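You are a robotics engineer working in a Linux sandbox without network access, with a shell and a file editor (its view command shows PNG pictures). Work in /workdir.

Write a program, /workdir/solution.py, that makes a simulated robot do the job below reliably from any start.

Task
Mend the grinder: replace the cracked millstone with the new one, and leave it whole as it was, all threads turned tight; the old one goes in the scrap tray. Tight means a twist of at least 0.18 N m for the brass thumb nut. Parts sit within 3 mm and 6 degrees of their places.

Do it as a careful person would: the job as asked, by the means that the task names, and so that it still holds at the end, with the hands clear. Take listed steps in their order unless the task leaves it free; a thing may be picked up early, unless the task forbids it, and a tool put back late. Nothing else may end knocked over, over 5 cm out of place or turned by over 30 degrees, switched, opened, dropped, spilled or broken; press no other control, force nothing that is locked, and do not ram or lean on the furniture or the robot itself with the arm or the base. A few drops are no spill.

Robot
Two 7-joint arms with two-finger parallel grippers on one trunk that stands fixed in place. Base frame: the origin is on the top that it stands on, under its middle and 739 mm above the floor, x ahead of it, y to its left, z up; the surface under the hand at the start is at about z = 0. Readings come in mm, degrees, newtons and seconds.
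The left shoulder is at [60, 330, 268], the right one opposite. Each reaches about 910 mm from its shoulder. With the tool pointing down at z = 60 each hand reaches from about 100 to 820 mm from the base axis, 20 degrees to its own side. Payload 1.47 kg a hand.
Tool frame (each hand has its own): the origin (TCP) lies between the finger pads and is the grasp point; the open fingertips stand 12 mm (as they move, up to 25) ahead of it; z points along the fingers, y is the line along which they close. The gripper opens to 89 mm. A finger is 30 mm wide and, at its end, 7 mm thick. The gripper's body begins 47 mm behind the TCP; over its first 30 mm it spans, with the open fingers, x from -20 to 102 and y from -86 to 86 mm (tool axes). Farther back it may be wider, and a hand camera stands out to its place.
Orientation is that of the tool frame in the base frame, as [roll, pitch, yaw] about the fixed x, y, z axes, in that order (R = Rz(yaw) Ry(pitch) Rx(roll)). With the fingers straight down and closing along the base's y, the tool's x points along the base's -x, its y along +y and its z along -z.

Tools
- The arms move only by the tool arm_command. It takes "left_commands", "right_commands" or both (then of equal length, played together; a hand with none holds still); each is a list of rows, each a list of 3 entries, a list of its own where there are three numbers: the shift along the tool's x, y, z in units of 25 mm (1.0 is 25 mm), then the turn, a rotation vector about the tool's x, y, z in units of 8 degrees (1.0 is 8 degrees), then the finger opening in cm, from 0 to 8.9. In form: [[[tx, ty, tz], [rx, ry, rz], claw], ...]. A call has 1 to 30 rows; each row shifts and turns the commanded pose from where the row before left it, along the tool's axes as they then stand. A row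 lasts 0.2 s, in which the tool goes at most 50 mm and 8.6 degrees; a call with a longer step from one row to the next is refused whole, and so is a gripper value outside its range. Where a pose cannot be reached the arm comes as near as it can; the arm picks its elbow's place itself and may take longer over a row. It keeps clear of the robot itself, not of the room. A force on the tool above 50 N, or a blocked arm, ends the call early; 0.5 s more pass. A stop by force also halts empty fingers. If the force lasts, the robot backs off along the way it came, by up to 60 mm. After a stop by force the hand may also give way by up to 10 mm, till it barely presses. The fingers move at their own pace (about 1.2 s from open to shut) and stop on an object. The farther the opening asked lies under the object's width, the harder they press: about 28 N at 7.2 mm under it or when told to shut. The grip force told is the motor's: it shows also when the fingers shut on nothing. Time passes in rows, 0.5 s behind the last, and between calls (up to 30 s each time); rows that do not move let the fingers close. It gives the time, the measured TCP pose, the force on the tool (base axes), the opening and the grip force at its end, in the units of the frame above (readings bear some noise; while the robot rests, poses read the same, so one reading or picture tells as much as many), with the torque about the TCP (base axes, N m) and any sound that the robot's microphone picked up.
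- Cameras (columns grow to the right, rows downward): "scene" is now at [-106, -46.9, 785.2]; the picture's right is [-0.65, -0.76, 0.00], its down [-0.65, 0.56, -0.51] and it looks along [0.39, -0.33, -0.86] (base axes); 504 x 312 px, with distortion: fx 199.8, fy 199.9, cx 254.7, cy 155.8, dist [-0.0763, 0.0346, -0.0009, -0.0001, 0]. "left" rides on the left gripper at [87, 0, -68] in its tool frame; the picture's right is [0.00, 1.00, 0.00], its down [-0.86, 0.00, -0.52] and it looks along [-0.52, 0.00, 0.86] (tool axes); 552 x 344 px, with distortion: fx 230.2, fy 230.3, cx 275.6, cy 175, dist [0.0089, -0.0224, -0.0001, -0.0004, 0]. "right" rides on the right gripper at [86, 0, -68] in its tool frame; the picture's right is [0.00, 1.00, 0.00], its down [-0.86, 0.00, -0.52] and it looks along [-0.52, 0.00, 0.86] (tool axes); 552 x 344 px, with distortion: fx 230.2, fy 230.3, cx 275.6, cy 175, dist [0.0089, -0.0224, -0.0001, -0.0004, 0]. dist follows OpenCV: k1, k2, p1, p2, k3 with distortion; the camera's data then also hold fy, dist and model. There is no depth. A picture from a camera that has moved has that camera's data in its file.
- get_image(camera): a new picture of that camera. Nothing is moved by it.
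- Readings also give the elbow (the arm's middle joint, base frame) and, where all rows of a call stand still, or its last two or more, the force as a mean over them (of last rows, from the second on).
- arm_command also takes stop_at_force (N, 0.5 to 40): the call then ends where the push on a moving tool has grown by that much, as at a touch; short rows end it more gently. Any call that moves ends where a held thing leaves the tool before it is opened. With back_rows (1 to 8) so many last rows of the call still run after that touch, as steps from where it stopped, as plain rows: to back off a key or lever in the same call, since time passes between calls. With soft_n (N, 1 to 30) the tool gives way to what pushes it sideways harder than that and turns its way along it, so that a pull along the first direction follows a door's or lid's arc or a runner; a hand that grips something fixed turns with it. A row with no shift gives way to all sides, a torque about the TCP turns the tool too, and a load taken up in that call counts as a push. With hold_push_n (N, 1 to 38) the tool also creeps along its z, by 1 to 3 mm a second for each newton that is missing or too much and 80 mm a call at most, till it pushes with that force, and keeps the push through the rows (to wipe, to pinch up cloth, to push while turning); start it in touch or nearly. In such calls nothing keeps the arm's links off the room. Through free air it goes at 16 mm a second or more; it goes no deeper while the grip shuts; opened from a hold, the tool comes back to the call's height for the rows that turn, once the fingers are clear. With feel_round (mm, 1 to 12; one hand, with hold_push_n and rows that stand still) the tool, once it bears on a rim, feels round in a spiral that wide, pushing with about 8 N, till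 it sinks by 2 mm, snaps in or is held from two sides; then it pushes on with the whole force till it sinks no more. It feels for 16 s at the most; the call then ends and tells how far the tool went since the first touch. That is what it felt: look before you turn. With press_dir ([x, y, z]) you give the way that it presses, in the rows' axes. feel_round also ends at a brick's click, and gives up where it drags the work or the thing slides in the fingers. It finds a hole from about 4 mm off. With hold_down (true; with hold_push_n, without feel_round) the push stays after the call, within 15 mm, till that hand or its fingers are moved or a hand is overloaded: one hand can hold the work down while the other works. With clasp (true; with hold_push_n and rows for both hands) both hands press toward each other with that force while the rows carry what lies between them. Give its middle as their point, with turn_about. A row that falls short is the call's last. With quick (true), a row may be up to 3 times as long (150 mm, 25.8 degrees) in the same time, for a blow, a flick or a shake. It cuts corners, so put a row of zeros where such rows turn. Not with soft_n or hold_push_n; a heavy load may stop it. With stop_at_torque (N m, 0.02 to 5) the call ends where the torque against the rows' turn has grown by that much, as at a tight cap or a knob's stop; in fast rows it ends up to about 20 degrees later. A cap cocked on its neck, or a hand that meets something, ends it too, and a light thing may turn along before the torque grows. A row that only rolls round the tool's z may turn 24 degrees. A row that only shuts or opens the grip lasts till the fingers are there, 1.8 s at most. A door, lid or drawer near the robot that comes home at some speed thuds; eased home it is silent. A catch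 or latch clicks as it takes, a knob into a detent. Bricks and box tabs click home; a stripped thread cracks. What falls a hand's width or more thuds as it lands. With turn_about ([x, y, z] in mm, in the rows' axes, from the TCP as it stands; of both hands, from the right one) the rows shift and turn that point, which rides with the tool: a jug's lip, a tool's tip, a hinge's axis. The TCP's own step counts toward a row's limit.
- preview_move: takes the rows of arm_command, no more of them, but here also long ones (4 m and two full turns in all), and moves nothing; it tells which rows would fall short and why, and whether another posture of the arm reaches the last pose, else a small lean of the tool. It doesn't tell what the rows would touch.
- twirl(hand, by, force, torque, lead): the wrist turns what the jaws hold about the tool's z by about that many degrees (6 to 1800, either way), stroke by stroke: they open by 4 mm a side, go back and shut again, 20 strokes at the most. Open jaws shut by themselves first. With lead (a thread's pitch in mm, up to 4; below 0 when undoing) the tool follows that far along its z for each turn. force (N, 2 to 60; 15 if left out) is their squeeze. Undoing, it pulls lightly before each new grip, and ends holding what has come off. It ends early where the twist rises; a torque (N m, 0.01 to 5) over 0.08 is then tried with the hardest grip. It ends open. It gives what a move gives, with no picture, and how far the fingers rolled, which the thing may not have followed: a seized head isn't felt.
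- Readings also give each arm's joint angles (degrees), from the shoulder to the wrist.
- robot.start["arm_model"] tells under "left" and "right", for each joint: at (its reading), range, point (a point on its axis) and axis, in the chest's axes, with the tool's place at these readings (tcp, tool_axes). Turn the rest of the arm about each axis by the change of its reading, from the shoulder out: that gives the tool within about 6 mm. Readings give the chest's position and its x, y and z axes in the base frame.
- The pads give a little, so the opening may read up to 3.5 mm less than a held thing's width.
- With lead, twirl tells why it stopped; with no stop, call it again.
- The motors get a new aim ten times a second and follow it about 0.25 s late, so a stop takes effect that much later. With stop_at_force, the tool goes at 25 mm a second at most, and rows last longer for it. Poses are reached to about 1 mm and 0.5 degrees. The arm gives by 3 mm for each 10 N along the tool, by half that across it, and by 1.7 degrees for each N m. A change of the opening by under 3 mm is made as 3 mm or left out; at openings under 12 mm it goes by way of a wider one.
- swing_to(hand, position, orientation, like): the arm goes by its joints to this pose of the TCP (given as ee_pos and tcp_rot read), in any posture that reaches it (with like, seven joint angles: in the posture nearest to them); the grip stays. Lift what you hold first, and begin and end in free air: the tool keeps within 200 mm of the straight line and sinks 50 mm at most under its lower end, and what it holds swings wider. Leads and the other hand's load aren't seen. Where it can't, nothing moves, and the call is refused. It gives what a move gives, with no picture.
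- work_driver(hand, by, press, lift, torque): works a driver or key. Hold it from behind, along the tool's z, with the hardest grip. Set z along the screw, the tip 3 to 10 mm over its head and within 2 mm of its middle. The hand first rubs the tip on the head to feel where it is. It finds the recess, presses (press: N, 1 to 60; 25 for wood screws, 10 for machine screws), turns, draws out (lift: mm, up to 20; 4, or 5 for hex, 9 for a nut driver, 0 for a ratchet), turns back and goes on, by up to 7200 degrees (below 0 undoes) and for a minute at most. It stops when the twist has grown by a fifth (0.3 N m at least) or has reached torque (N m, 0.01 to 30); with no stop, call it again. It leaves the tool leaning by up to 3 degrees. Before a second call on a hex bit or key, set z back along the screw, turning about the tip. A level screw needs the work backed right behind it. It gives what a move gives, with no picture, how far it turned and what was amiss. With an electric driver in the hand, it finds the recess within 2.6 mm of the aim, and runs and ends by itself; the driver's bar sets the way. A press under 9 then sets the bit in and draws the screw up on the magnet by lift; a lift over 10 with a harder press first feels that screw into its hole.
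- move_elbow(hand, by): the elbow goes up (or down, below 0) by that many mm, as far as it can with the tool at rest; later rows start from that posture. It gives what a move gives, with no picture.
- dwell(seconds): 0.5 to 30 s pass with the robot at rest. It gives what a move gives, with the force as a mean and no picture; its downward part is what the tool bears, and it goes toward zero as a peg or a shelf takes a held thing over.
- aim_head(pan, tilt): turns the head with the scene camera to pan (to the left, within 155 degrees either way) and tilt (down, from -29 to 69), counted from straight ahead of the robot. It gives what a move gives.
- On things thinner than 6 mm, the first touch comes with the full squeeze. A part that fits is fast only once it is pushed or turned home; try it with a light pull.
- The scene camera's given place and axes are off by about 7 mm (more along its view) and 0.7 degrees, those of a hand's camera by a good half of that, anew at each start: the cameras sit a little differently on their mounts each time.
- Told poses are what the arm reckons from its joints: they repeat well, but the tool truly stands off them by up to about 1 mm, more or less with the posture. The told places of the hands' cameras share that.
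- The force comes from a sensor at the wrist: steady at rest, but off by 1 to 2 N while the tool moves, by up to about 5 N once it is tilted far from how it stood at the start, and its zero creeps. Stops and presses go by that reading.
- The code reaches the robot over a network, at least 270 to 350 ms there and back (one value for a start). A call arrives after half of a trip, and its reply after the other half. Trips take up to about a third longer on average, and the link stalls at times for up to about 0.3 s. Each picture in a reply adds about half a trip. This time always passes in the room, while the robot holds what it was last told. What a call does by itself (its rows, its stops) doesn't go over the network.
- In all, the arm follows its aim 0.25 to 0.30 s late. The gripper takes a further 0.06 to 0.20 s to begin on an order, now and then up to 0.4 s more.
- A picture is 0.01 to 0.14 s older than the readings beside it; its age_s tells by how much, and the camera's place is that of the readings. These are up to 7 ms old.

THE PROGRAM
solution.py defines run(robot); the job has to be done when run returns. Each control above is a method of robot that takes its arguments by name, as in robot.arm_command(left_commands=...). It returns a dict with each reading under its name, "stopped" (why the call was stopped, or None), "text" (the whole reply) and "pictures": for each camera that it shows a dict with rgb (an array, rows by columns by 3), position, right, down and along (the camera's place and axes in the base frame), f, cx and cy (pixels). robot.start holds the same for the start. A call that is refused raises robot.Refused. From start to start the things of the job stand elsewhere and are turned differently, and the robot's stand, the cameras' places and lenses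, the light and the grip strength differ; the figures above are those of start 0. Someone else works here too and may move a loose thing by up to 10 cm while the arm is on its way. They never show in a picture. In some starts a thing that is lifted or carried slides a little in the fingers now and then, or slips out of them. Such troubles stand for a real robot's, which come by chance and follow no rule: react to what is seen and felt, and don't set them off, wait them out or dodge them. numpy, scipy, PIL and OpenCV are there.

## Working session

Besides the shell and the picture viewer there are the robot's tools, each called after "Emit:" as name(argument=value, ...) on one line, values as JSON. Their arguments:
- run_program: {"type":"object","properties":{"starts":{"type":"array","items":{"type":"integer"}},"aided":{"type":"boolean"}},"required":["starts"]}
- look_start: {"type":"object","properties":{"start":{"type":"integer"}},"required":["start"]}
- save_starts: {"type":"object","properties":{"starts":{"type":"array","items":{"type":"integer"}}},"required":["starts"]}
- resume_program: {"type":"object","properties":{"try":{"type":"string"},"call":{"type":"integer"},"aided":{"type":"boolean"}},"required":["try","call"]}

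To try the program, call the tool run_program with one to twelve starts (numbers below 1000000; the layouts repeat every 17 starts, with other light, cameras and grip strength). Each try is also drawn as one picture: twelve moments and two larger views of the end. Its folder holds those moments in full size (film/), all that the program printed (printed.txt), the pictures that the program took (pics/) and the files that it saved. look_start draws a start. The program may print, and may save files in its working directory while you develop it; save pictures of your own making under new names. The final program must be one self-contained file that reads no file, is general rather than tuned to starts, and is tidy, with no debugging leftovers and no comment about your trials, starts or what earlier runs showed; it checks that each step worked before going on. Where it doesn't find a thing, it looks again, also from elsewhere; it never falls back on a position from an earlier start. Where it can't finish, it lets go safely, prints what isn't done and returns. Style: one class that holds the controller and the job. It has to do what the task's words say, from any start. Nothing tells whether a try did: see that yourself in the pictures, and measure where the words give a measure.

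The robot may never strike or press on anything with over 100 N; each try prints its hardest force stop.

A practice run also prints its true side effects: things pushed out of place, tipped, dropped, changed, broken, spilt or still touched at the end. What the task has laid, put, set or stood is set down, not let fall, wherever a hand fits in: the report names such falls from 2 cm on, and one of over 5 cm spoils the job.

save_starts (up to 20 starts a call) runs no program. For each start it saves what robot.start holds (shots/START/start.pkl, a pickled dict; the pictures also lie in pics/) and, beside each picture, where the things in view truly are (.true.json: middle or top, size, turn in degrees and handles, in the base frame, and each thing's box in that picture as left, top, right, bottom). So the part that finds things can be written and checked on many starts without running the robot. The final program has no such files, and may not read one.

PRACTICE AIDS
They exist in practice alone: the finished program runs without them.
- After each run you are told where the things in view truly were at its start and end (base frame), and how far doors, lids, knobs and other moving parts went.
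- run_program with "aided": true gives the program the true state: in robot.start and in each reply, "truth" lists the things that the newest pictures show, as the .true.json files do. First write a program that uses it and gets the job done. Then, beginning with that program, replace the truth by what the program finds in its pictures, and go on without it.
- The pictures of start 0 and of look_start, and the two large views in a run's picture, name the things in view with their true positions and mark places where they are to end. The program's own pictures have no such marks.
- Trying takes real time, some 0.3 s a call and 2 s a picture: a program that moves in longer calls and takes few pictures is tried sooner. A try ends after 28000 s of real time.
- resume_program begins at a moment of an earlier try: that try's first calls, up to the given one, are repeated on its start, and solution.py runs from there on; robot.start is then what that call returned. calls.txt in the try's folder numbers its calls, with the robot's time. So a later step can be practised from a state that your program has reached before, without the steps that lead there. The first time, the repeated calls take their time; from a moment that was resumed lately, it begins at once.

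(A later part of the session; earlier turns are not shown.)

```bash
cd /workdir && cat src/a_head.py
```

```text
"""Mend the grinder: strip it, swap the cracked millstone for the new one, and build it up again.

Lengths are in mm and angles in degrees. A pose is (origin, axes) in the base frame. A stance is a pose of the tool
as (x, y, z, yaw of the camera's side, lean toward that side). A step is a shift and a rotation vector in one row.
"""
from itertools import product
from types import SimpleNamespace

import cv2
import numpy as np
from scipy import ndimage
from scipy.spatial.transform import Rotation

# ---------------------------------------------------------------------- the job's things

OLD, NEW, RUNNER = "cracked millstone", "new millstone", "runner stone"
STRIPPING = ("nut", "crank", "hopper", "cover", RUNNER, OLD)
BUILDING = (NEW, RUNNER, "cover", "hopper", "crank", "nut")

# Shapes stand on their origin. A turned piece is (x of its axis, rows of (z, inner radius, outer radius)), rounded
# between its first and last row; a block is (x from, x to, half its width, z from, z to). A filler is a turned piece
# and a packing is a block that only hides things.
STONE = dict(turned=[(0, [(0.5, 6.5, 28.7), (18, 6.5, 28.7)])])
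SHAPES = {
    "base": dict(turned=[(0, [(73, 36.3, 42.3), (91, 36.3, 42.3)]), (0, [(85, 0, 5.5), (199, 0, 5.5)]),
                         (0, [(209.5, 0, 2.7), (218, 0, 2.7)])],
                 blocks=[(-70, 70, 70, 0, 16), (-4, 4, 4, 199, 209.5)],
                 filler=[(0, [(16, 0, 50), (24, 0, 50), (50, 0, 24), (73, 0, 24), (73.1, 0, 37), (85, 0, 37)])]),
    OLD: STONE, NEW: STONE, RUNNER: STONE,
    "cover": dict(turned=[(0, [(0, 32, 35.3), (39, 32, 35.3), (43.5, 30, 33.5), (46, 0, 19.6)]),
                          (0, [(46, 16, 19.6), (62, 16.5, 19.6)])]),
    "hopper": dict(turned=[(0, [(0, 13, 15.1), (7.5, 13, 15.1), (12, 14, 19.4), (28.4, 26, 29), (56, 26.6, 29)])]),
    "crank": dict(turned=[(0, [(0, 0, 11.3), (11.7, 0, 11.3)]),
                          (74, [(4, 0, 10.4), (32, 0, 11.3), (38, 0, 10.2), (41, 0, 3)])],
                  blocks=[(9, 80, 6.1, 0, 4), (-4.3, 4.3, 4.3, 11.6, 11.7)]),
    "nut": dict(turned=[(0, [(0, 0, 9.5), (5, 0, 9.5)]), (0, [(5, 3.1, 13.6), (16, 3.1, 13.6)])]),
    "tray": dict(blocks=[(-65, 65, 55, 0, 22)]),
}
GRINDER_BULK = dict(turned=[(0, [(0, 0, 60), (88, 0, 60)]), (0, [(88, 0, 14), (218, 0, 14)])])
SEATS = {"base": 0, OLD: 85, NEW: 85, RUNNER: 103, "cover": 85, "hopper": 135, "crank": 199, "nut": 211}
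# Heights of a part's foot at which it can catch on its way down the spindle.
LEDGES = {OLD: (209.5, 199), NEW: (209.5, 199), RUNNER: (209.5, 199), "cover": (91,), "hopper": (147,),
          "crank": (209.5,), "nut": ()}
SPINDLE_TOP = 218
CRANK_SAG = 6
TRAY_FLOOR = 4
# The turn after which a thing that isn't round looks the same again.
PERIODS = {"base": 90, "crank": 360, "tray": 180}
# The tilts at which a part can come to rest after a fall; at PROPPED it leans on the plinth or the tray.
PROPPED = 18
TILTS = {OLD: (0, PROPPED, 90), NEW: (0, PROPPED, 90), RUNNER: (0, PROPPED, 90), "cover": (0, PROPPED, 90, 180),
         "hopper": (0, 64, 90, 180), "crank": (0, 90, -90), "nut": (0, 90, 180)}

# ---------------------------------------------------------------------- how they are handled

LEAN = 38
LEANS = (0, 19, -19, LEAN, -LEAN, LEAN - 90)
# On the grinder: width between the pads, height of the fingers' lowest corner over the part's foot, and lean.
GRIPS = {OLD: (58, 9.5, LEAN), NEW: (58, 9.5, LEAN), RUNNER: (58, 4, LEAN), "cover": (71, 26, LEAN),
         "hopper": (58, 33, LEAN), "crank": (21, 2, 0), "nut": (27, 2, 0)}
# Elsewhere: the middle of a round piece that can be gripped from any side.
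HANDLES = {OLD: (0, 0, 9), NEW: (0, 0, 9), RUNNER: (0, 0, 9), "cover": (0, 0, 24), "hopper": (0, 0, 43),
           "crank": (74, 0, 26), "nut": (0, 0, 10.5)}
OVER_SPINDLE = 233
HOVER = 70
SNUG_TORQUE, TIGHT_TORQUE = 0.08, 0.26

# ---------------------------------------------------------------------- the robot

HANDS = ("left", "right")
ARM_FOOT = dict(turned=[(0, [(0, 0, 66), (15, 0, 66)]), (0, [(0, 0, 48), (270, 0, 48)])])
HAND_CAMERA = (np.array([86.5, 0, -68]), Rotation.from_euler("zy", [90, -31], degrees=True).as_matrix())
GRID_ORIGIN, GRID_SIZE, GRID_STEP = np.array([-500.0, -1100.0, 5.0]), (160, 220, 29), 10.0
UP, LEVEL = np.array([0.0, 0.0, 1.0]), np.eye(3)


# ---------------------------------------------------------------------- geometry

def turn(rotvec):
    return Rotation.from_rotvec(rotvec, degrees=True).as_matrix()


def wrap(angle):
    return (angle + 180) % 360 - 180


def heading(vector):
    return np.degrees(np.arctan2(vector[1], vector[0]))


def bearing(angle):
    return np.stack([np.cos(np.radians(angle)), np.sin(np.radians(angle)), 0.0 * angle], -1)


def apart(a, b):
    """The distance between points as seen from above."""
    return np.linalg.norm(a[..., :2] - b[..., :2], axis=-1)


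def lifted(height):
    return np.multiply.outer(height, np.eye(5)[2])


def upright(position, yaw=0.0):
    """The pose of a thing that stands level."""
    return np.array(position, float), turn(yaw * UP)


def tilt_of(pose):
    return np.degrees(np.arccos(np.clip(pose[1][2, 2], -1, 1)))


def compose(pose, inner):
    return pose[0] + pose[1] @ inner[0], pose[1] @ inner[1]


def invert(pose):
    return -pose[0] @ pose[1], pose[1].T


def placed(pose, points):
    return points @ pose[1].T + pose[0]


def shifted(pose, frame, step):
    """The pose after a step along and about the frame's axes."""
    return pose[0] + frame @ step[:3], turn(frame @ step[3:]) @ pose[1]


def lattice(*ranges):
    """All steps on a grid; each range is (reach to either side, spacing), or None where the step stays zero."""
    ticks = [np.zeros(1) if r is None else r[1] * np.arange(-int(r[0] / r[1]), int(r[0] / r[1]) + 1) for r in ranges]
    ticks += [np.zeros(1)] * (6 - len(ticks))
    return np.stack(np.meshgrid(*ticks, indexing="ij"), -1).reshape(-1, 6)


def ring(radius, z, count=8):
    return radius * bearing(np.arange(count) * 360 / count) + z * UP


def border(half_x, half_y, z):
    ticks = (-1, -0.5, 0, 0.5, 1)
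    return np.array([(x * half_x, y * half_y, z) for x in ticks for y in ticks if 1 in (abs(x), abs(y))])


def stacked(names, drawn=None, lift=0):
    """The shape of the named parts, each in its seat. Those that aren't drawn only hide what lies behind them."""
    shape = dict(turned=[], blocks=[], filler=[], packing=[])
    for name in names:
        rise, hidden = SEATS[name] + lift, drawn is not None and name not in drawn
        for kind in ("turned", "filler"):
            shape["filler" if hidden else kind] += [(x, [(z + rise, inner, outer) for z, inner, outer in rows])
                                                    for x, rows in SHAPES[name].get(kind, [])]
        shape["packing" if hidden else "blocks"] += [(x0, x1, half, z0 + rise, z1 + rise)
                                                     for x0, x1, half, z0, z1 in SHAPES[name].get("blocks", [])]
    return shape


def hull(shape):
    """Points all round the shape."""
    return np.vstack([ring(outer, z, 12) + [x, 0, 0] for x, rows in shape.get("turned", []) for z, _, outer in rows]
                     + [border((x1 - x0) / 2, half, z1) + [(x0 + x1) / 2, 0, 0]
                        for x0, x1, half, _, z1 in shape.get("blocks", [])])


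def resting(name, middle, yaw, tilt):
    """The pose of a thing that rests at this tilt with its body over the middle. The crank tilts about its bar."""
    if not tilt:
        return upright(middle, yaw)
    axes = turn(yaw * UP) @ turn(tilt * LEVEL[int(name != "crank")])
    points = hull(SHAPES[name])
    half = 6 if name == "crank" else points[:, 2].max() / 2
    return middle - half * axes[:, 2] * [1, 1, 0] - (points @ axes[2]).min() * UP, axes


def within(shape, points, skin=0.25):
    """Which points lie in the shape's material, by more than skin."""
    x, y, z = np.moveaxis(points, -1, 0)
    inside = np.zeros(x.shape, bool)
    for axis, rows in shape.get("turned", []) + shape.get("filler", []):
        zs, inner, outer = np.transpose(rows)
        radius = np.hypot(x - axis, y)
        inside |= ((z > zs[0] + skin) & (z < zs[-1] - skin)
                   & (radius < np.interp(z, zs, outer) - skin) & (radius > np.interp(z, zs, inner) - 1e-6))
    for x0, x1, half, z0, z1 in shape.get("blocks", []) + shape.get("packing", []):
        inside |= (x > x0 + skin) & (x < x1 - skin) & (np.abs(y) < half - skin) & (z > z0 + skin) & (z < z1 - skin)
    return inside


def gap_to(shape, pose, points):
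    """The distance of the points from the posed shape, taken as solid."""
    x, y, z = np.moveaxis((points - pose[0]) @ pose[1], -1, 0)
    gaps = []
    for axis, rows in shape.get("turned", []):
        radius = np.hypot(x - axis, y)
        for (z0, _, r0), (z1, _, r1) in zip(rows, rows[1:]):
            gaps.append(np.hypot(np.maximum(radius - max(r0, r1), 0), z - np.clip(z, z0, z1)))
    for x0, x1, half, z0, z1 in shape.get("blocks", []):
        gaps.append(np.hypot(np.hypot(x - np.clip(x, x0, x1), y - np.clip(y, -half, half)), z - np.clip(z, z0, z1)))
    return np.min(gaps, 0)


# ---------------------------------------------------------------------- hand and arm

def fingertip(opening):
    """How far the fingertips stand ahead of the TCP."""
    return np.interp(opening, [0, 28, 58, 71, 89], [25, 24.8, 21.2, 18.2, 12])


def finger_depth(opening, lean):
    """How far the fingers' lowest corner lies under the TCP."""
    return fingertip(opening) * np.cos(np.radians(lean)) + 15 * np.abs(np.sin(np.radians(lean)))


def finger_shape(opening):
    """The fingers' edges as the hand's camera sees them, in the tool's axes."""
    pad, tip = opening / 2 + 0.3, fingertip(opening) - 0.7
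    lines = np.array([[(-15, pad, tip - 33), (-15, pad, tip - 2)], [(-13, pad, tip), (11, pad, tip)],
                      [(15, pad + 1.7, tip - 0.6), (15, pad + 5.8, tip - 0.6)],
                      [(15, pad + 7.3, tip - 2), (15, pad + 7.3, tip - 12)]])
    return dict(lines=[*lines, *(lines * [1, -1, 1])])


def hand_balls(opening):
    """Balls (x, y, z, radius) in the tool's axes that cover the hand and its camera."""
    pad, tip = opening / 2, fingertip(opening)
    side = [(x, pad + 4, tip - depth, 6) for x in (-10, 0, 10) for depth in (5, 17, 29)]
    side += [(0, pad + 8, tip - 45, 16), (0, pad + 20, -48, 20), (0, 45, -72, 26), (0, 25, -105, 38),
             (84, 26, -74, 20), (55, 15, -100, 25)]
    middle = [(84, 0, -74, 20), (-10, 0, -135, 48), (0, 0, -190, 46)]
    return np.array(side + [(x, -y, z, radius) for x, y, z, radius in side] + middle, float)


def wide(name):
    """The opening with which the fingers go round a part."""
    return min(GRIPS[name][0] + 20, 89)


def attitudes(stances):
    """The tool's axes at each stance."""
    out, lean = bearing(stances[..., 3]), np.radians(stances[..., 4:])
    return np.stack([np.cos(lean) * out - np.sin(lean) * UP, np.cross(out, UP),
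                     -np.sin(lean) * out - np.cos(lean) * UP], -1)


def tool_pose(stance):
    return stance[:3], attitudes(stance)


def mounting_stances(name, origin, yaws):
    """The stances that grip a part standing level at the origin as it is gripped on the grinder."""
    width, corner, lean = GRIPS[name]
    return np.array([np.r_[origin + (corner + finger_depth(width, lean)) * UP, yaw, lean] for yaw in yaws])


def handle_stances(name, pose, yaws, leans):
    """The stances that grip a part by its round piece, however it lies."""
    width, middle = GRIPS[name][0], placed(pose, np.array(HANDLES[name]))
    floor = placed(pose, hull(SHAPES[name]))[:, 2].min()
    sin, cos = np.sin(np.radians(leans)), np.cos(np.radians(leans))
    back = np.sign(leans) * np.maximum(fingertip(width) * np.abs(sin) - 15 * cos, 0)
    height = np.maximum(middle[2] + (fingertip(width) - 14) * cos, floor + 2.5 + finger_depth(width, leans))
    return np.c_[(middle + back[:, None] * bearing(yaws))[:, :2], height, yaws, leans]


def carried(stance, before, after):
    """The stance that goes with a thing after it has shifted on the table and turned about the vertical."""
    origin, axes = compose(after, invert(before))
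    return np.r_[(origin + axes @ stance[:3])[:2], stance[2], stance[3] + heading(axes[:, 0]), stance[4]]


def read_arm(readings, hand):
    """The arm's model in the base frame."""
    model = readings["arm_model"][hand]
    chest, axes = np.array(readings["chest position"]), np.array(readings["chest axes"])
    points, directions = np.array(model["point"]) @ axes + chest, np.array(model["axis"]) @ axes
    return SimpleNamespace(
        at=np.array(model["at"]), limits=np.transpose(model["range"]) + [[4], [-4]], points=points,
        foot=points[0] * [1, 1, 0], tcp=np.array(model["tcp"]) @ axes + chest,
        axes=directions / np.linalg.norm(directions, axis=1, keepdims=True),
        tool=Rotation.from_matrix((np.array(model["tool_axes"]) @ axes).T).as_matrix())


def to_polar(arm, stances):
    """Stances as (distance, azimuth, z, yaw from the azimuth, lean) about the arm's foot."""
    x, y, z, yaw, lean = np.moveaxis(stances - np.r_[arm.foot, 0, 0], -1, 0)
    return np.stack([np.hypot(x, y), heading((x, y)), z, wrap(yaw - heading((x, y))), lean], -1)


def from_polar(arm, polar):
    distance, azimuth, z, yaw, lean = np.moveaxis(polar, -1, 0)
    x, y, _ = np.moveaxis(arm.foot + distance[..., None] * bearing(azimuth), -1, 0)
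    return np.stack([x, y, z, yaw + azimuth, lean], -1)


def arm_frames(arm, joints):
    """The tool's place and axes, and a point and the axis of each joint, for each row of joint angles."""
    axes, shift = np.tile(LEVEL, (len(joints), 1, 1)), np.zeros((len(joints), 3))
    turns = turn(((joints - arm.at)[..., None] * arm.axes).reshape(-1, 3)).reshape(-1, 7, 3, 3)
    points, directions = [], []
    for k in range(7):
        points.append(axes @ arm.points[k] + shift)
        directions.append(axes @ arm.axes[k])
        axes = axes @ turns[:, k]
        shift = points[-1] - axes @ arm.points[k]
    return axes @ arm.tcp + shift, axes @ arm.tool, np.stack(points, 1), np.stack(directions, 1)


def postures(arm, joints, paths):
    """The joint angles along each path of stances when the arm moves least, and whether it gets there."""
    joints = np.array(np.broadcast_to(joints, (len(paths), 7)), float)
    found, reached = [], []
    for stances in np.swapaxes(paths, 0, 1):
        aims = attitudes(stances)
        for _ in range(3):
            tcp, axes, points, directions = arm_frames(arm, joints)
            twist = np.cross(axes, aims, axis=1).sum(2) / 2
            error = np.c_[(stances[:, :3] - tcp) / 300, twist]
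            slopes = np.concatenate([np.cross(directions, tcp[:, None] - points) / 300, directions], -1)
            step = slopes @ np.linalg.solve(np.swapaxes(slopes, 1, 2) @ slopes + 1e-3 * np.eye(6), error[..., None])
            joints = np.clip(joints + np.degrees(np.clip(step[..., 0], -0.3, 0.3)), *arm.limits)
        found.append(joints)
        reached.append((np.abs(error).max(1) < 0.01) & ((axes * aims).sum((1, 2)) > 2))
    return np.stack(found, 1), np.stack(reached, 1)


def natural_postures(arm, paths):
    """The joint angles along each short path of stances, coming from the arm reaching straight out at it."""
    seed = np.tile([0.0, -20, 0, 120, 0, 80, 0], (len(paths), 1))
    tcp = arm_frames(arm, seed[:1])[0][0]
    goal = to_polar(arm, paths[:, 0])
    start = goal * [0, 1, 0, 0, 0] + [apart(tcp, arm.foot), 0, tcp[2], 0, 0]
    seed[:, 0] = wrap(goal[:, 1] - heading(tcp - arm.foot)) * np.sign(arm.axes[0, 2])
    lead_in = start[:, None] + (goal - start)[:, None] * np.linspace(0, 1, 10)[:, None]
    joints, reached = postures(arm, seed, np.concatenate([from_polar(arm, lead_in), paths], 1))
    return joints[:, 10:], reached[:, 10:]


def ease(arm, joints):
    """How far the postures keep from the joints' ends and from a stretched arm or wrist, on the scale of a gap."""
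    travel = np.minimum(joints - arm.limits[0], arm.limits[1] - joints).min(-1)
    strain = np.maximum(60 - joints[..., 3], 0) + np.maximum(25 - np.abs(joints[..., 5]), 0)
    return np.minimum(4 * travel + 5, 40 - 1.5 * strain)


def arm_balls(arm, joints):
    """Balls (centres, radii) that cover the arm from its shoulder to its wrist."""
    _, _, points, directions = arm_frames(arm, joints.reshape(-1, 7))
    shoulder, elbow, wrist, last = points[:, 1], points[:, 3], points[:, 5], points[:, 6]
    bend = wrist + directions[:, 4] * ((elbow - wrist) * directions[:, 4]).sum(-1, keepdims=True)
    balls = [(shoulder + (elbow - shoulder) * t, 68) for t in (0, 0.25, 0.5, 0.75, 1)]
    balls += [(bend + (wrist - bend) * t, 55) for t in (0, 0.25, 0.5, 0.75, 1)] + [(last, 50)]
    centres = np.stack([centre for centre, _ in balls], 1)
    return centres.reshape(joints.shape[:-1] + centres.shape[1:]), np.array([radius for _, radius in balls])


def arc(start, end, floor, bulge, timing, steep, pace):
    """Polar stances from start to end: up to the floor's height, round the arm's foot, and down again."""
    change, (step, angle) = end - start, pace
    length = np.linalg.norm([abs(change[0]) + 3 * abs(bulge), np.radians(change[1]) * max(start[0], end[0]),
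                             steep * change[2] * 2 / 3])
    swivel = np.hypot(change[1] + change[3], change[4]) * (1 if timing == 1 else 1.5)
    t = np.linspace(0, 1, int(max(length / step, swivel / angle)) + 2)
    climb = t ** steep if change[2] < 0 else 1 - (1 - t) ** steep
    late = t ** timing if timing >= 1 else 1 - (1 - t) ** (1 / timing)
    level = start + change * np.c_[t, t, climb, late, late] + np.outer(np.sin(np.pi * t), [bulge, 0, 0, 0, 0])
    level[:, 2] = np.maximum(level[:, 2], floor)
    up, down = (np.linspace(a, b, int(np.ceil(abs(a[2] - b[2]) / step)) + 1)
                for a, b in ((start, level[0]), (level[-1], end)))
    return np.vstack([up, level[1:-1], down])


# ---------------------------------------------------------------------- pictures: outlines and edges

def outline(shape, eye, spacing):
    """Points and tangents along the shape's rims and limbs, as far as the shape leaves them in sight of the eye."""
    points, tangents, lines = [], [], list(shape.get("lines", []))
    for axis, rows in shape.get("turned", []):
        centre = np.array([axis, 0.0, 0.0])
        off = eye - centre
        faces = [(z1 - z0, r0 - r1) for (z0, _, r0), (z1, _, r1) in zip(rows, rows[1:])]
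        mouth = rows[0] if eye[2] < rows[0][0] else rows[-1]
        for k, (z, radius) in enumerate([(z, outer) for z, _, outer in rows] + [mouth[:2]] * (mouth[1] > 0)):
            spokes = ring(1, 0, max(12, int(2 * np.pi * radius / spacing)))
            if 0 < k < len(faces):
                below, above = ((spokes @ off - radius) * out + (eye[2] - z) * up > 0 for out, up in faces[k - 1:k + 1])
                spokes = spokes[below != above]
            points.append(centre + radius * spokes + z * UP)
            tangents.append(np.cross(UP, spokes))
        for (z0, _, r0), (z1, _, r1) in zip(rows, rows[1:]):
            cosine = (r0 + (r1 - r0) * (eye[2] - z0) / (z1 - z0)) / max(np.hypot(*off[:2]), 1e-6)
            for side in (-1, 1) if abs(cosine) < 1 else ():
                spoke = bearing(heading(off) + side * np.degrees(np.arccos(cosine)))
                lines.append((centre + r0 * spoke + z0 * UP, centre + r1 * spoke + z1 * UP))
    for x0, x1, half, z0, z1 in shape.get("blocks", []):
        corners = [(x0, -half), (x1, -half), (x1, half), (x0, half)]
        lines += [((*a, z), (*b, z)) for a, b in zip(corners, corners[1:] + corners[:1]) for z in (z0, z1)]
    for a, b in np.array(lines, float).reshape(-1, 2, 3):
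        count = max(1, int(np.linalg.norm(b - a) / spacing))
        points.append(a + (b - a) * (np.arange(count)[:, None] + 0.5) / count)
        tangents.append(np.tile((b - a) / np.linalg.norm(b - a), (count, 1)))
    points, tangents = np.vstack(points), np.vstack(tangents)
    rays = (eye - points) / np.linalg.norm(eye - points, axis=1, keepdims=True)
    reach = np.r_[np.arange(1.5, 60, 1.5), np.arange(60, 240, 3.0)]
    clear = ~within(shape, points[:, None] + reach[:, None] * rays[:, None]).any(1)
    return points[clear], tangents[clear]


def project(view, points):
    """The pixels of points in the base frame."""
    local = (points - view.eye[0]) @ view.eye[1]
    depth = np.maximum(local[..., 2], 1e-3)
    x, y = np.clip(local[..., 0] / depth, -2, 2), np.clip(local[..., 1] / depth, -2, 2)
    k1, k2, p1, p2, k3 = view.dist
    r2 = x * x + y * y
    radial = 1 + r2 * (k1 + r2 * (k2 + r2 * k3))
    return np.stack([view.f * (x * radial + 2 * p1 * x * y + p2 * (r2 + 2 * x * x)) + view.cx,
                     view.fy * (y * radial + p1 * (r2 + 2 * y * y) + 2 * p2 * x * y) + view.cy], -1)


def sample(image, pixels, outside=0.0):
    """The image's values at the pixels, between its grid points too."""
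    flat = pixels.reshape(-1, 2).astype(np.float32)
    grid = np.resize(flat, (len(flat) // 1024 + 1, 1024, 2))
    values = cv2.remap(image, grid, None, cv2.INTER_LINEAR, borderValue=(outside,) * 4)
    return values.reshape(-1, *image.shape[2:])[:len(flat)].reshape(pixels.shape[:-1] + image.shape[2:])


def in_sight(view, shape, pose, spacing):
    """The outline of the posed shape, in its own axes, that lies in the picture and not behind fingers or load."""
    eye = view.eye[0]
    points, tangents = outline(shape, (eye - pose[0]) @ pose[1], spacing)
    pixels = project(view, placed(pose, points))
    keep = (pixels > 5).all(1) & (pixels < np.array(view.rgb.shape[1::-1]) - 6).all(1)
    if view.tool and "lines" not in shape:
        rays = placed(pose, points) - eye
        length = np.linalg.norm(rays, axis=1, keepdims=True)
        along = eye + np.minimum(np.linspace(50, 170, 41), length)[..., None] * (rays / length)[:, None]
        if view.load and view.load[0] is not shape:
            keep &= gap_to(*view.load, along).min(1) > 2
        x, y, z = np.moveaxis(placed(invert(view.tool), along), -1, 0)
        depth, side = fingertip(view.opening) - z, np.abs(y) - view.opening / 2
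        keep &= ~((np.abs(x) < 17) & (depth > -2) & (side > -0.5) & (side < 10 + 0.25 * depth)).any(1)
    return points[keep], tangents[keep]


def across(view, points, tangents):
    """The pixels of edge points, the directions across the edge there, and the edge's length in the picture."""
    pixels = project(view, points)
    along = project(view, points + 0.5 * tangents) - pixels
    length = np.linalg.norm(along, axis=-1, keepdims=True) + 1e-9
    return pixels, along[..., ::-1] * [-1, 1] / length, length[..., 0]


def edge_field(rgb):
    """The structure tensor of the picture's colours, relative to the local brightness."""
    image = cv2.GaussianBlur(rgb, (0, 0), 0.9)
    scale = 1 / (cv2.GaussianBlur(image.mean(-1), (0, 0), 3) + 25)[..., None]
    gx, gy = (cv2.Sobel(image, cv2.CV_32F, dx, 1 - dx) * scale / 8 for dx in (1, 0))
    return np.stack([(gx * gx).sum(-1), (gx * gy).sum(-1), (gy * gy).sum(-1)], -1)


def search(view, shape, pose, frame, steps, costs=(0,) * 6):
    """The step from the pose that lays most of the shape's outline on the picture's edges, and that share."""
    points, tangents = in_sight(view, shape, pose, 5.0)
    if len(points) < 6:
        return np.zeros(6), 0.0
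    scores = []
    for part in np.array_split(steps, len(steps) // 1500 + 1):
        turns = np.swapaxes(turn(part[:, 3:] @ frame.T) @ pose[1], 1, 2)
        pixels, normals, _ = across(view, points @ turns + (pose[0] + part[:, :3] @ frame.T)[:, None], tangents @ turns)
        xx, xy, yy = np.moveaxis(sample(view.edges, pixels), -1, 0)
        square = xx * normals[..., 0] ** 2 + 2 * xy * normals[..., 0] * normals[..., 1] + yy * normals[..., 1] ** 2
        strength = np.sqrt(np.abs(square)) - np.sqrt(np.abs(xx + yy - square))
        scores.append(np.tanh(np.maximum(strength, 0) / 0.06).mean(1))
    scores = np.concatenate(scores) - np.abs(steps) @ costs
    return steps[scores.argmax()], scores.max()


def match(view, shape, pose, reach, twist=0):
    """The pose within reach and twist of the given one at which the shape's outline suits best, and its score."""
    spacing = 1.0 if reach < 12 else 2.0
    steps = lattice((reach, spacing), (reach, spacing), None, None, None, (twist, 3))
    step, score = search(view, shape, pose, LEVEL, steps)
    return shifted(pose, LEVEL, step), score


def nearest_edges(view, pixels, normals, width):
    """For each edge point, the distance in pixels to the picture's nearest clear edge, and how clear that is."""
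    offsets = np.arange(-4.5, 4.6, 0.5)
    strip = (pixels[:, None, None] + offsets[:, None, None] * normals[:, None, None]
             + np.arange(-2, 3)[:, None] * (normals[:, ::-1] * [1, -1])[:, None, None])
    profile = ndimage.gaussian_filter1d(sample(view.rgb, strip).mean(2), 1.0, axis=1)
    slope = np.linalg.norm(np.gradient(profile, 0.5, axis=1), axis=-1) / (profile.mean((1, 2))[:, None] + 25)
    before, here, after = slope[:, :-2], slope[:, 1:-1], slope[:, 2:]
    peaks = (here >= before) & (here > after)
    merit = peaks * np.sqrt(here) * np.exp(-0.5 * (offsets[1:-1] / width) ** 2)
    index = np.arange(len(pixels)), merit.argmax(1)
    a, b, c = before[index], here[index], after[index]
    distance = offsets[1:-1][index[1]] + 0.25 * (a - c) / np.minimum(a - 2 * b + c, -1e-9)
    return np.where(peaks[index], distance, 0), peaks[index] * b * b / (b * b + 0.06 ** 2)


def fit(view, shape, pose, frame, slack, start=(0,) * 6):
    """Lay the shape's outline on the picture's edges; gives the pose and the share of the outline that lies on them.

    slack tells how far the pose may give along and about the frame's axes, and start is a first step from it.
    """
    free, state, support = np.flatnonzero(slack), np.array(start, float), 0.0
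    stiffness = np.array(slack, float)[free] ** -2
    for width in (2.5, 2.0, 1.5, 1.2, 1.0, 1.0):
        guess = shifted(pose, frame, state)
        points, tangents = in_sight(view, shape, guess, 2.0)
        if len(points) < 6:
            return guess, 0.0
        pixels, normals, length = across(view, placed(guess, points), tangents @ guess[1].T)
        gaps, clarity = nearest_edges(view, pixels, normals, width)
        clarity *= np.minimum(length, 1)
        nudged = [project(view, placed(shifted(pose, frame, state + 0.01 * np.eye(6)[k]), points)) for k in free]
        slopes = ((nudged - pixels) * normals).sum(-1).T / 0.01
        step = np.zeros(len(free))
        for _ in range(8):
            weights = clarity / (1 + ((gaps - slopes @ step) / (0.45 * width)) ** 2) ** 2
            step = np.linalg.solve(slopes.T * weights @ slopes + np.diag(stiffness),
                                   slopes.T @ (weights * gaps) - state[free] * stiffness)
        state[free] += step
        support = np.mean((np.abs(gaps - slopes @ step) < 0.8) * (clarity > 0.12))
    return shifted(pose, frame, state), support


# ---------------------------------------------------------------------- pictures: tints

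# What a thing looks like from afar: groups of points in its own axes, each with the tint that shows there.
STONE_LOOK = [("pale", ring(17, 18)), ("table", ring(41, 9, 12))]
LOOKS = {
    "base": [("green", np.vstack([ring(38, 88), ring(42, 25)])), ("other", border(58, 58, 16))],
    OLD: [("light", ring(17, 18))], NEW: STONE_LOOK, RUNNER: STONE_LOOK,
    "cover": [("green", ring(26, 44)), ("table", ring(56, 25, 12))],
    "hopper": [("brass", ring(20, 50)), ("table", ring(48, 30, 12))],
    "crank": [("pale", np.array([(-6, 0, 12), (7, 0, 12), (22, 0, 4), (34, 0, 4), (46, 0, 4)])),
              ("table", np.array([(x, y, 2) for x in (0, 20, 40) for y in (-20, 20)] + [(-22, 0, 6)]))],
    "nut": [("brass", ring(8, 16)), ("table", ring(27, 8, 12))],
    "tray": [("pale", np.vstack([border(50, 40, 8), ring(18, 4)])), ("table", border(80, 70, 10))],
}


def colour(rgb):
    """Redness, yellowness and brightness of each pixel, on a log scale."""
    logs = np.log(cv2.GaussianBlur(rgb, (0, 0), 0.8) + 6)
    return np.stack([logs[..., 0] - logs[..., 1], logs[..., 1] - logs[..., 2], logs.mean(-1)], -1)


def tint_maps(rgb, table):
    """For each tint, how much each pixel has it. table is the table's colour as this camera sees it."""
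    red, yellow, bright = np.moveaxis(colour(rgb) - table, -1, 0)

    def above(values, limit):
        return np.clip(0.5 + (values - limit) / 0.08, 0, 1).astype(np.float32)

    is_table = above(red, -0.18) * above(-yellow, -0.3)
    green, brass = above(-red, 0.5), above(yellow, 0.35) * above(red, -0.3)
    pale = (1 - is_table) * (1 - green) * (1 - brass) * above(bright, -0.7)
    return dict(bright=np.ascontiguousarray(bright, np.float32), table=is_table, other=1 - is_table, green=green,
                brass=brass, pale=pale, light=np.maximum(pale, above(bright, 0.2) * (1 - brass)))


def likeness(view, name, origins, yaw):
    """How well the tints around each origin suit the named thing, from 0 to 1."""
    return np.prod([sample(view.tints[tint], project(view, origins[:, None] + points @ turn(yaw * UP).T)).mean(-1)
                    for tint, points in LOOKS[name]], 0)
```

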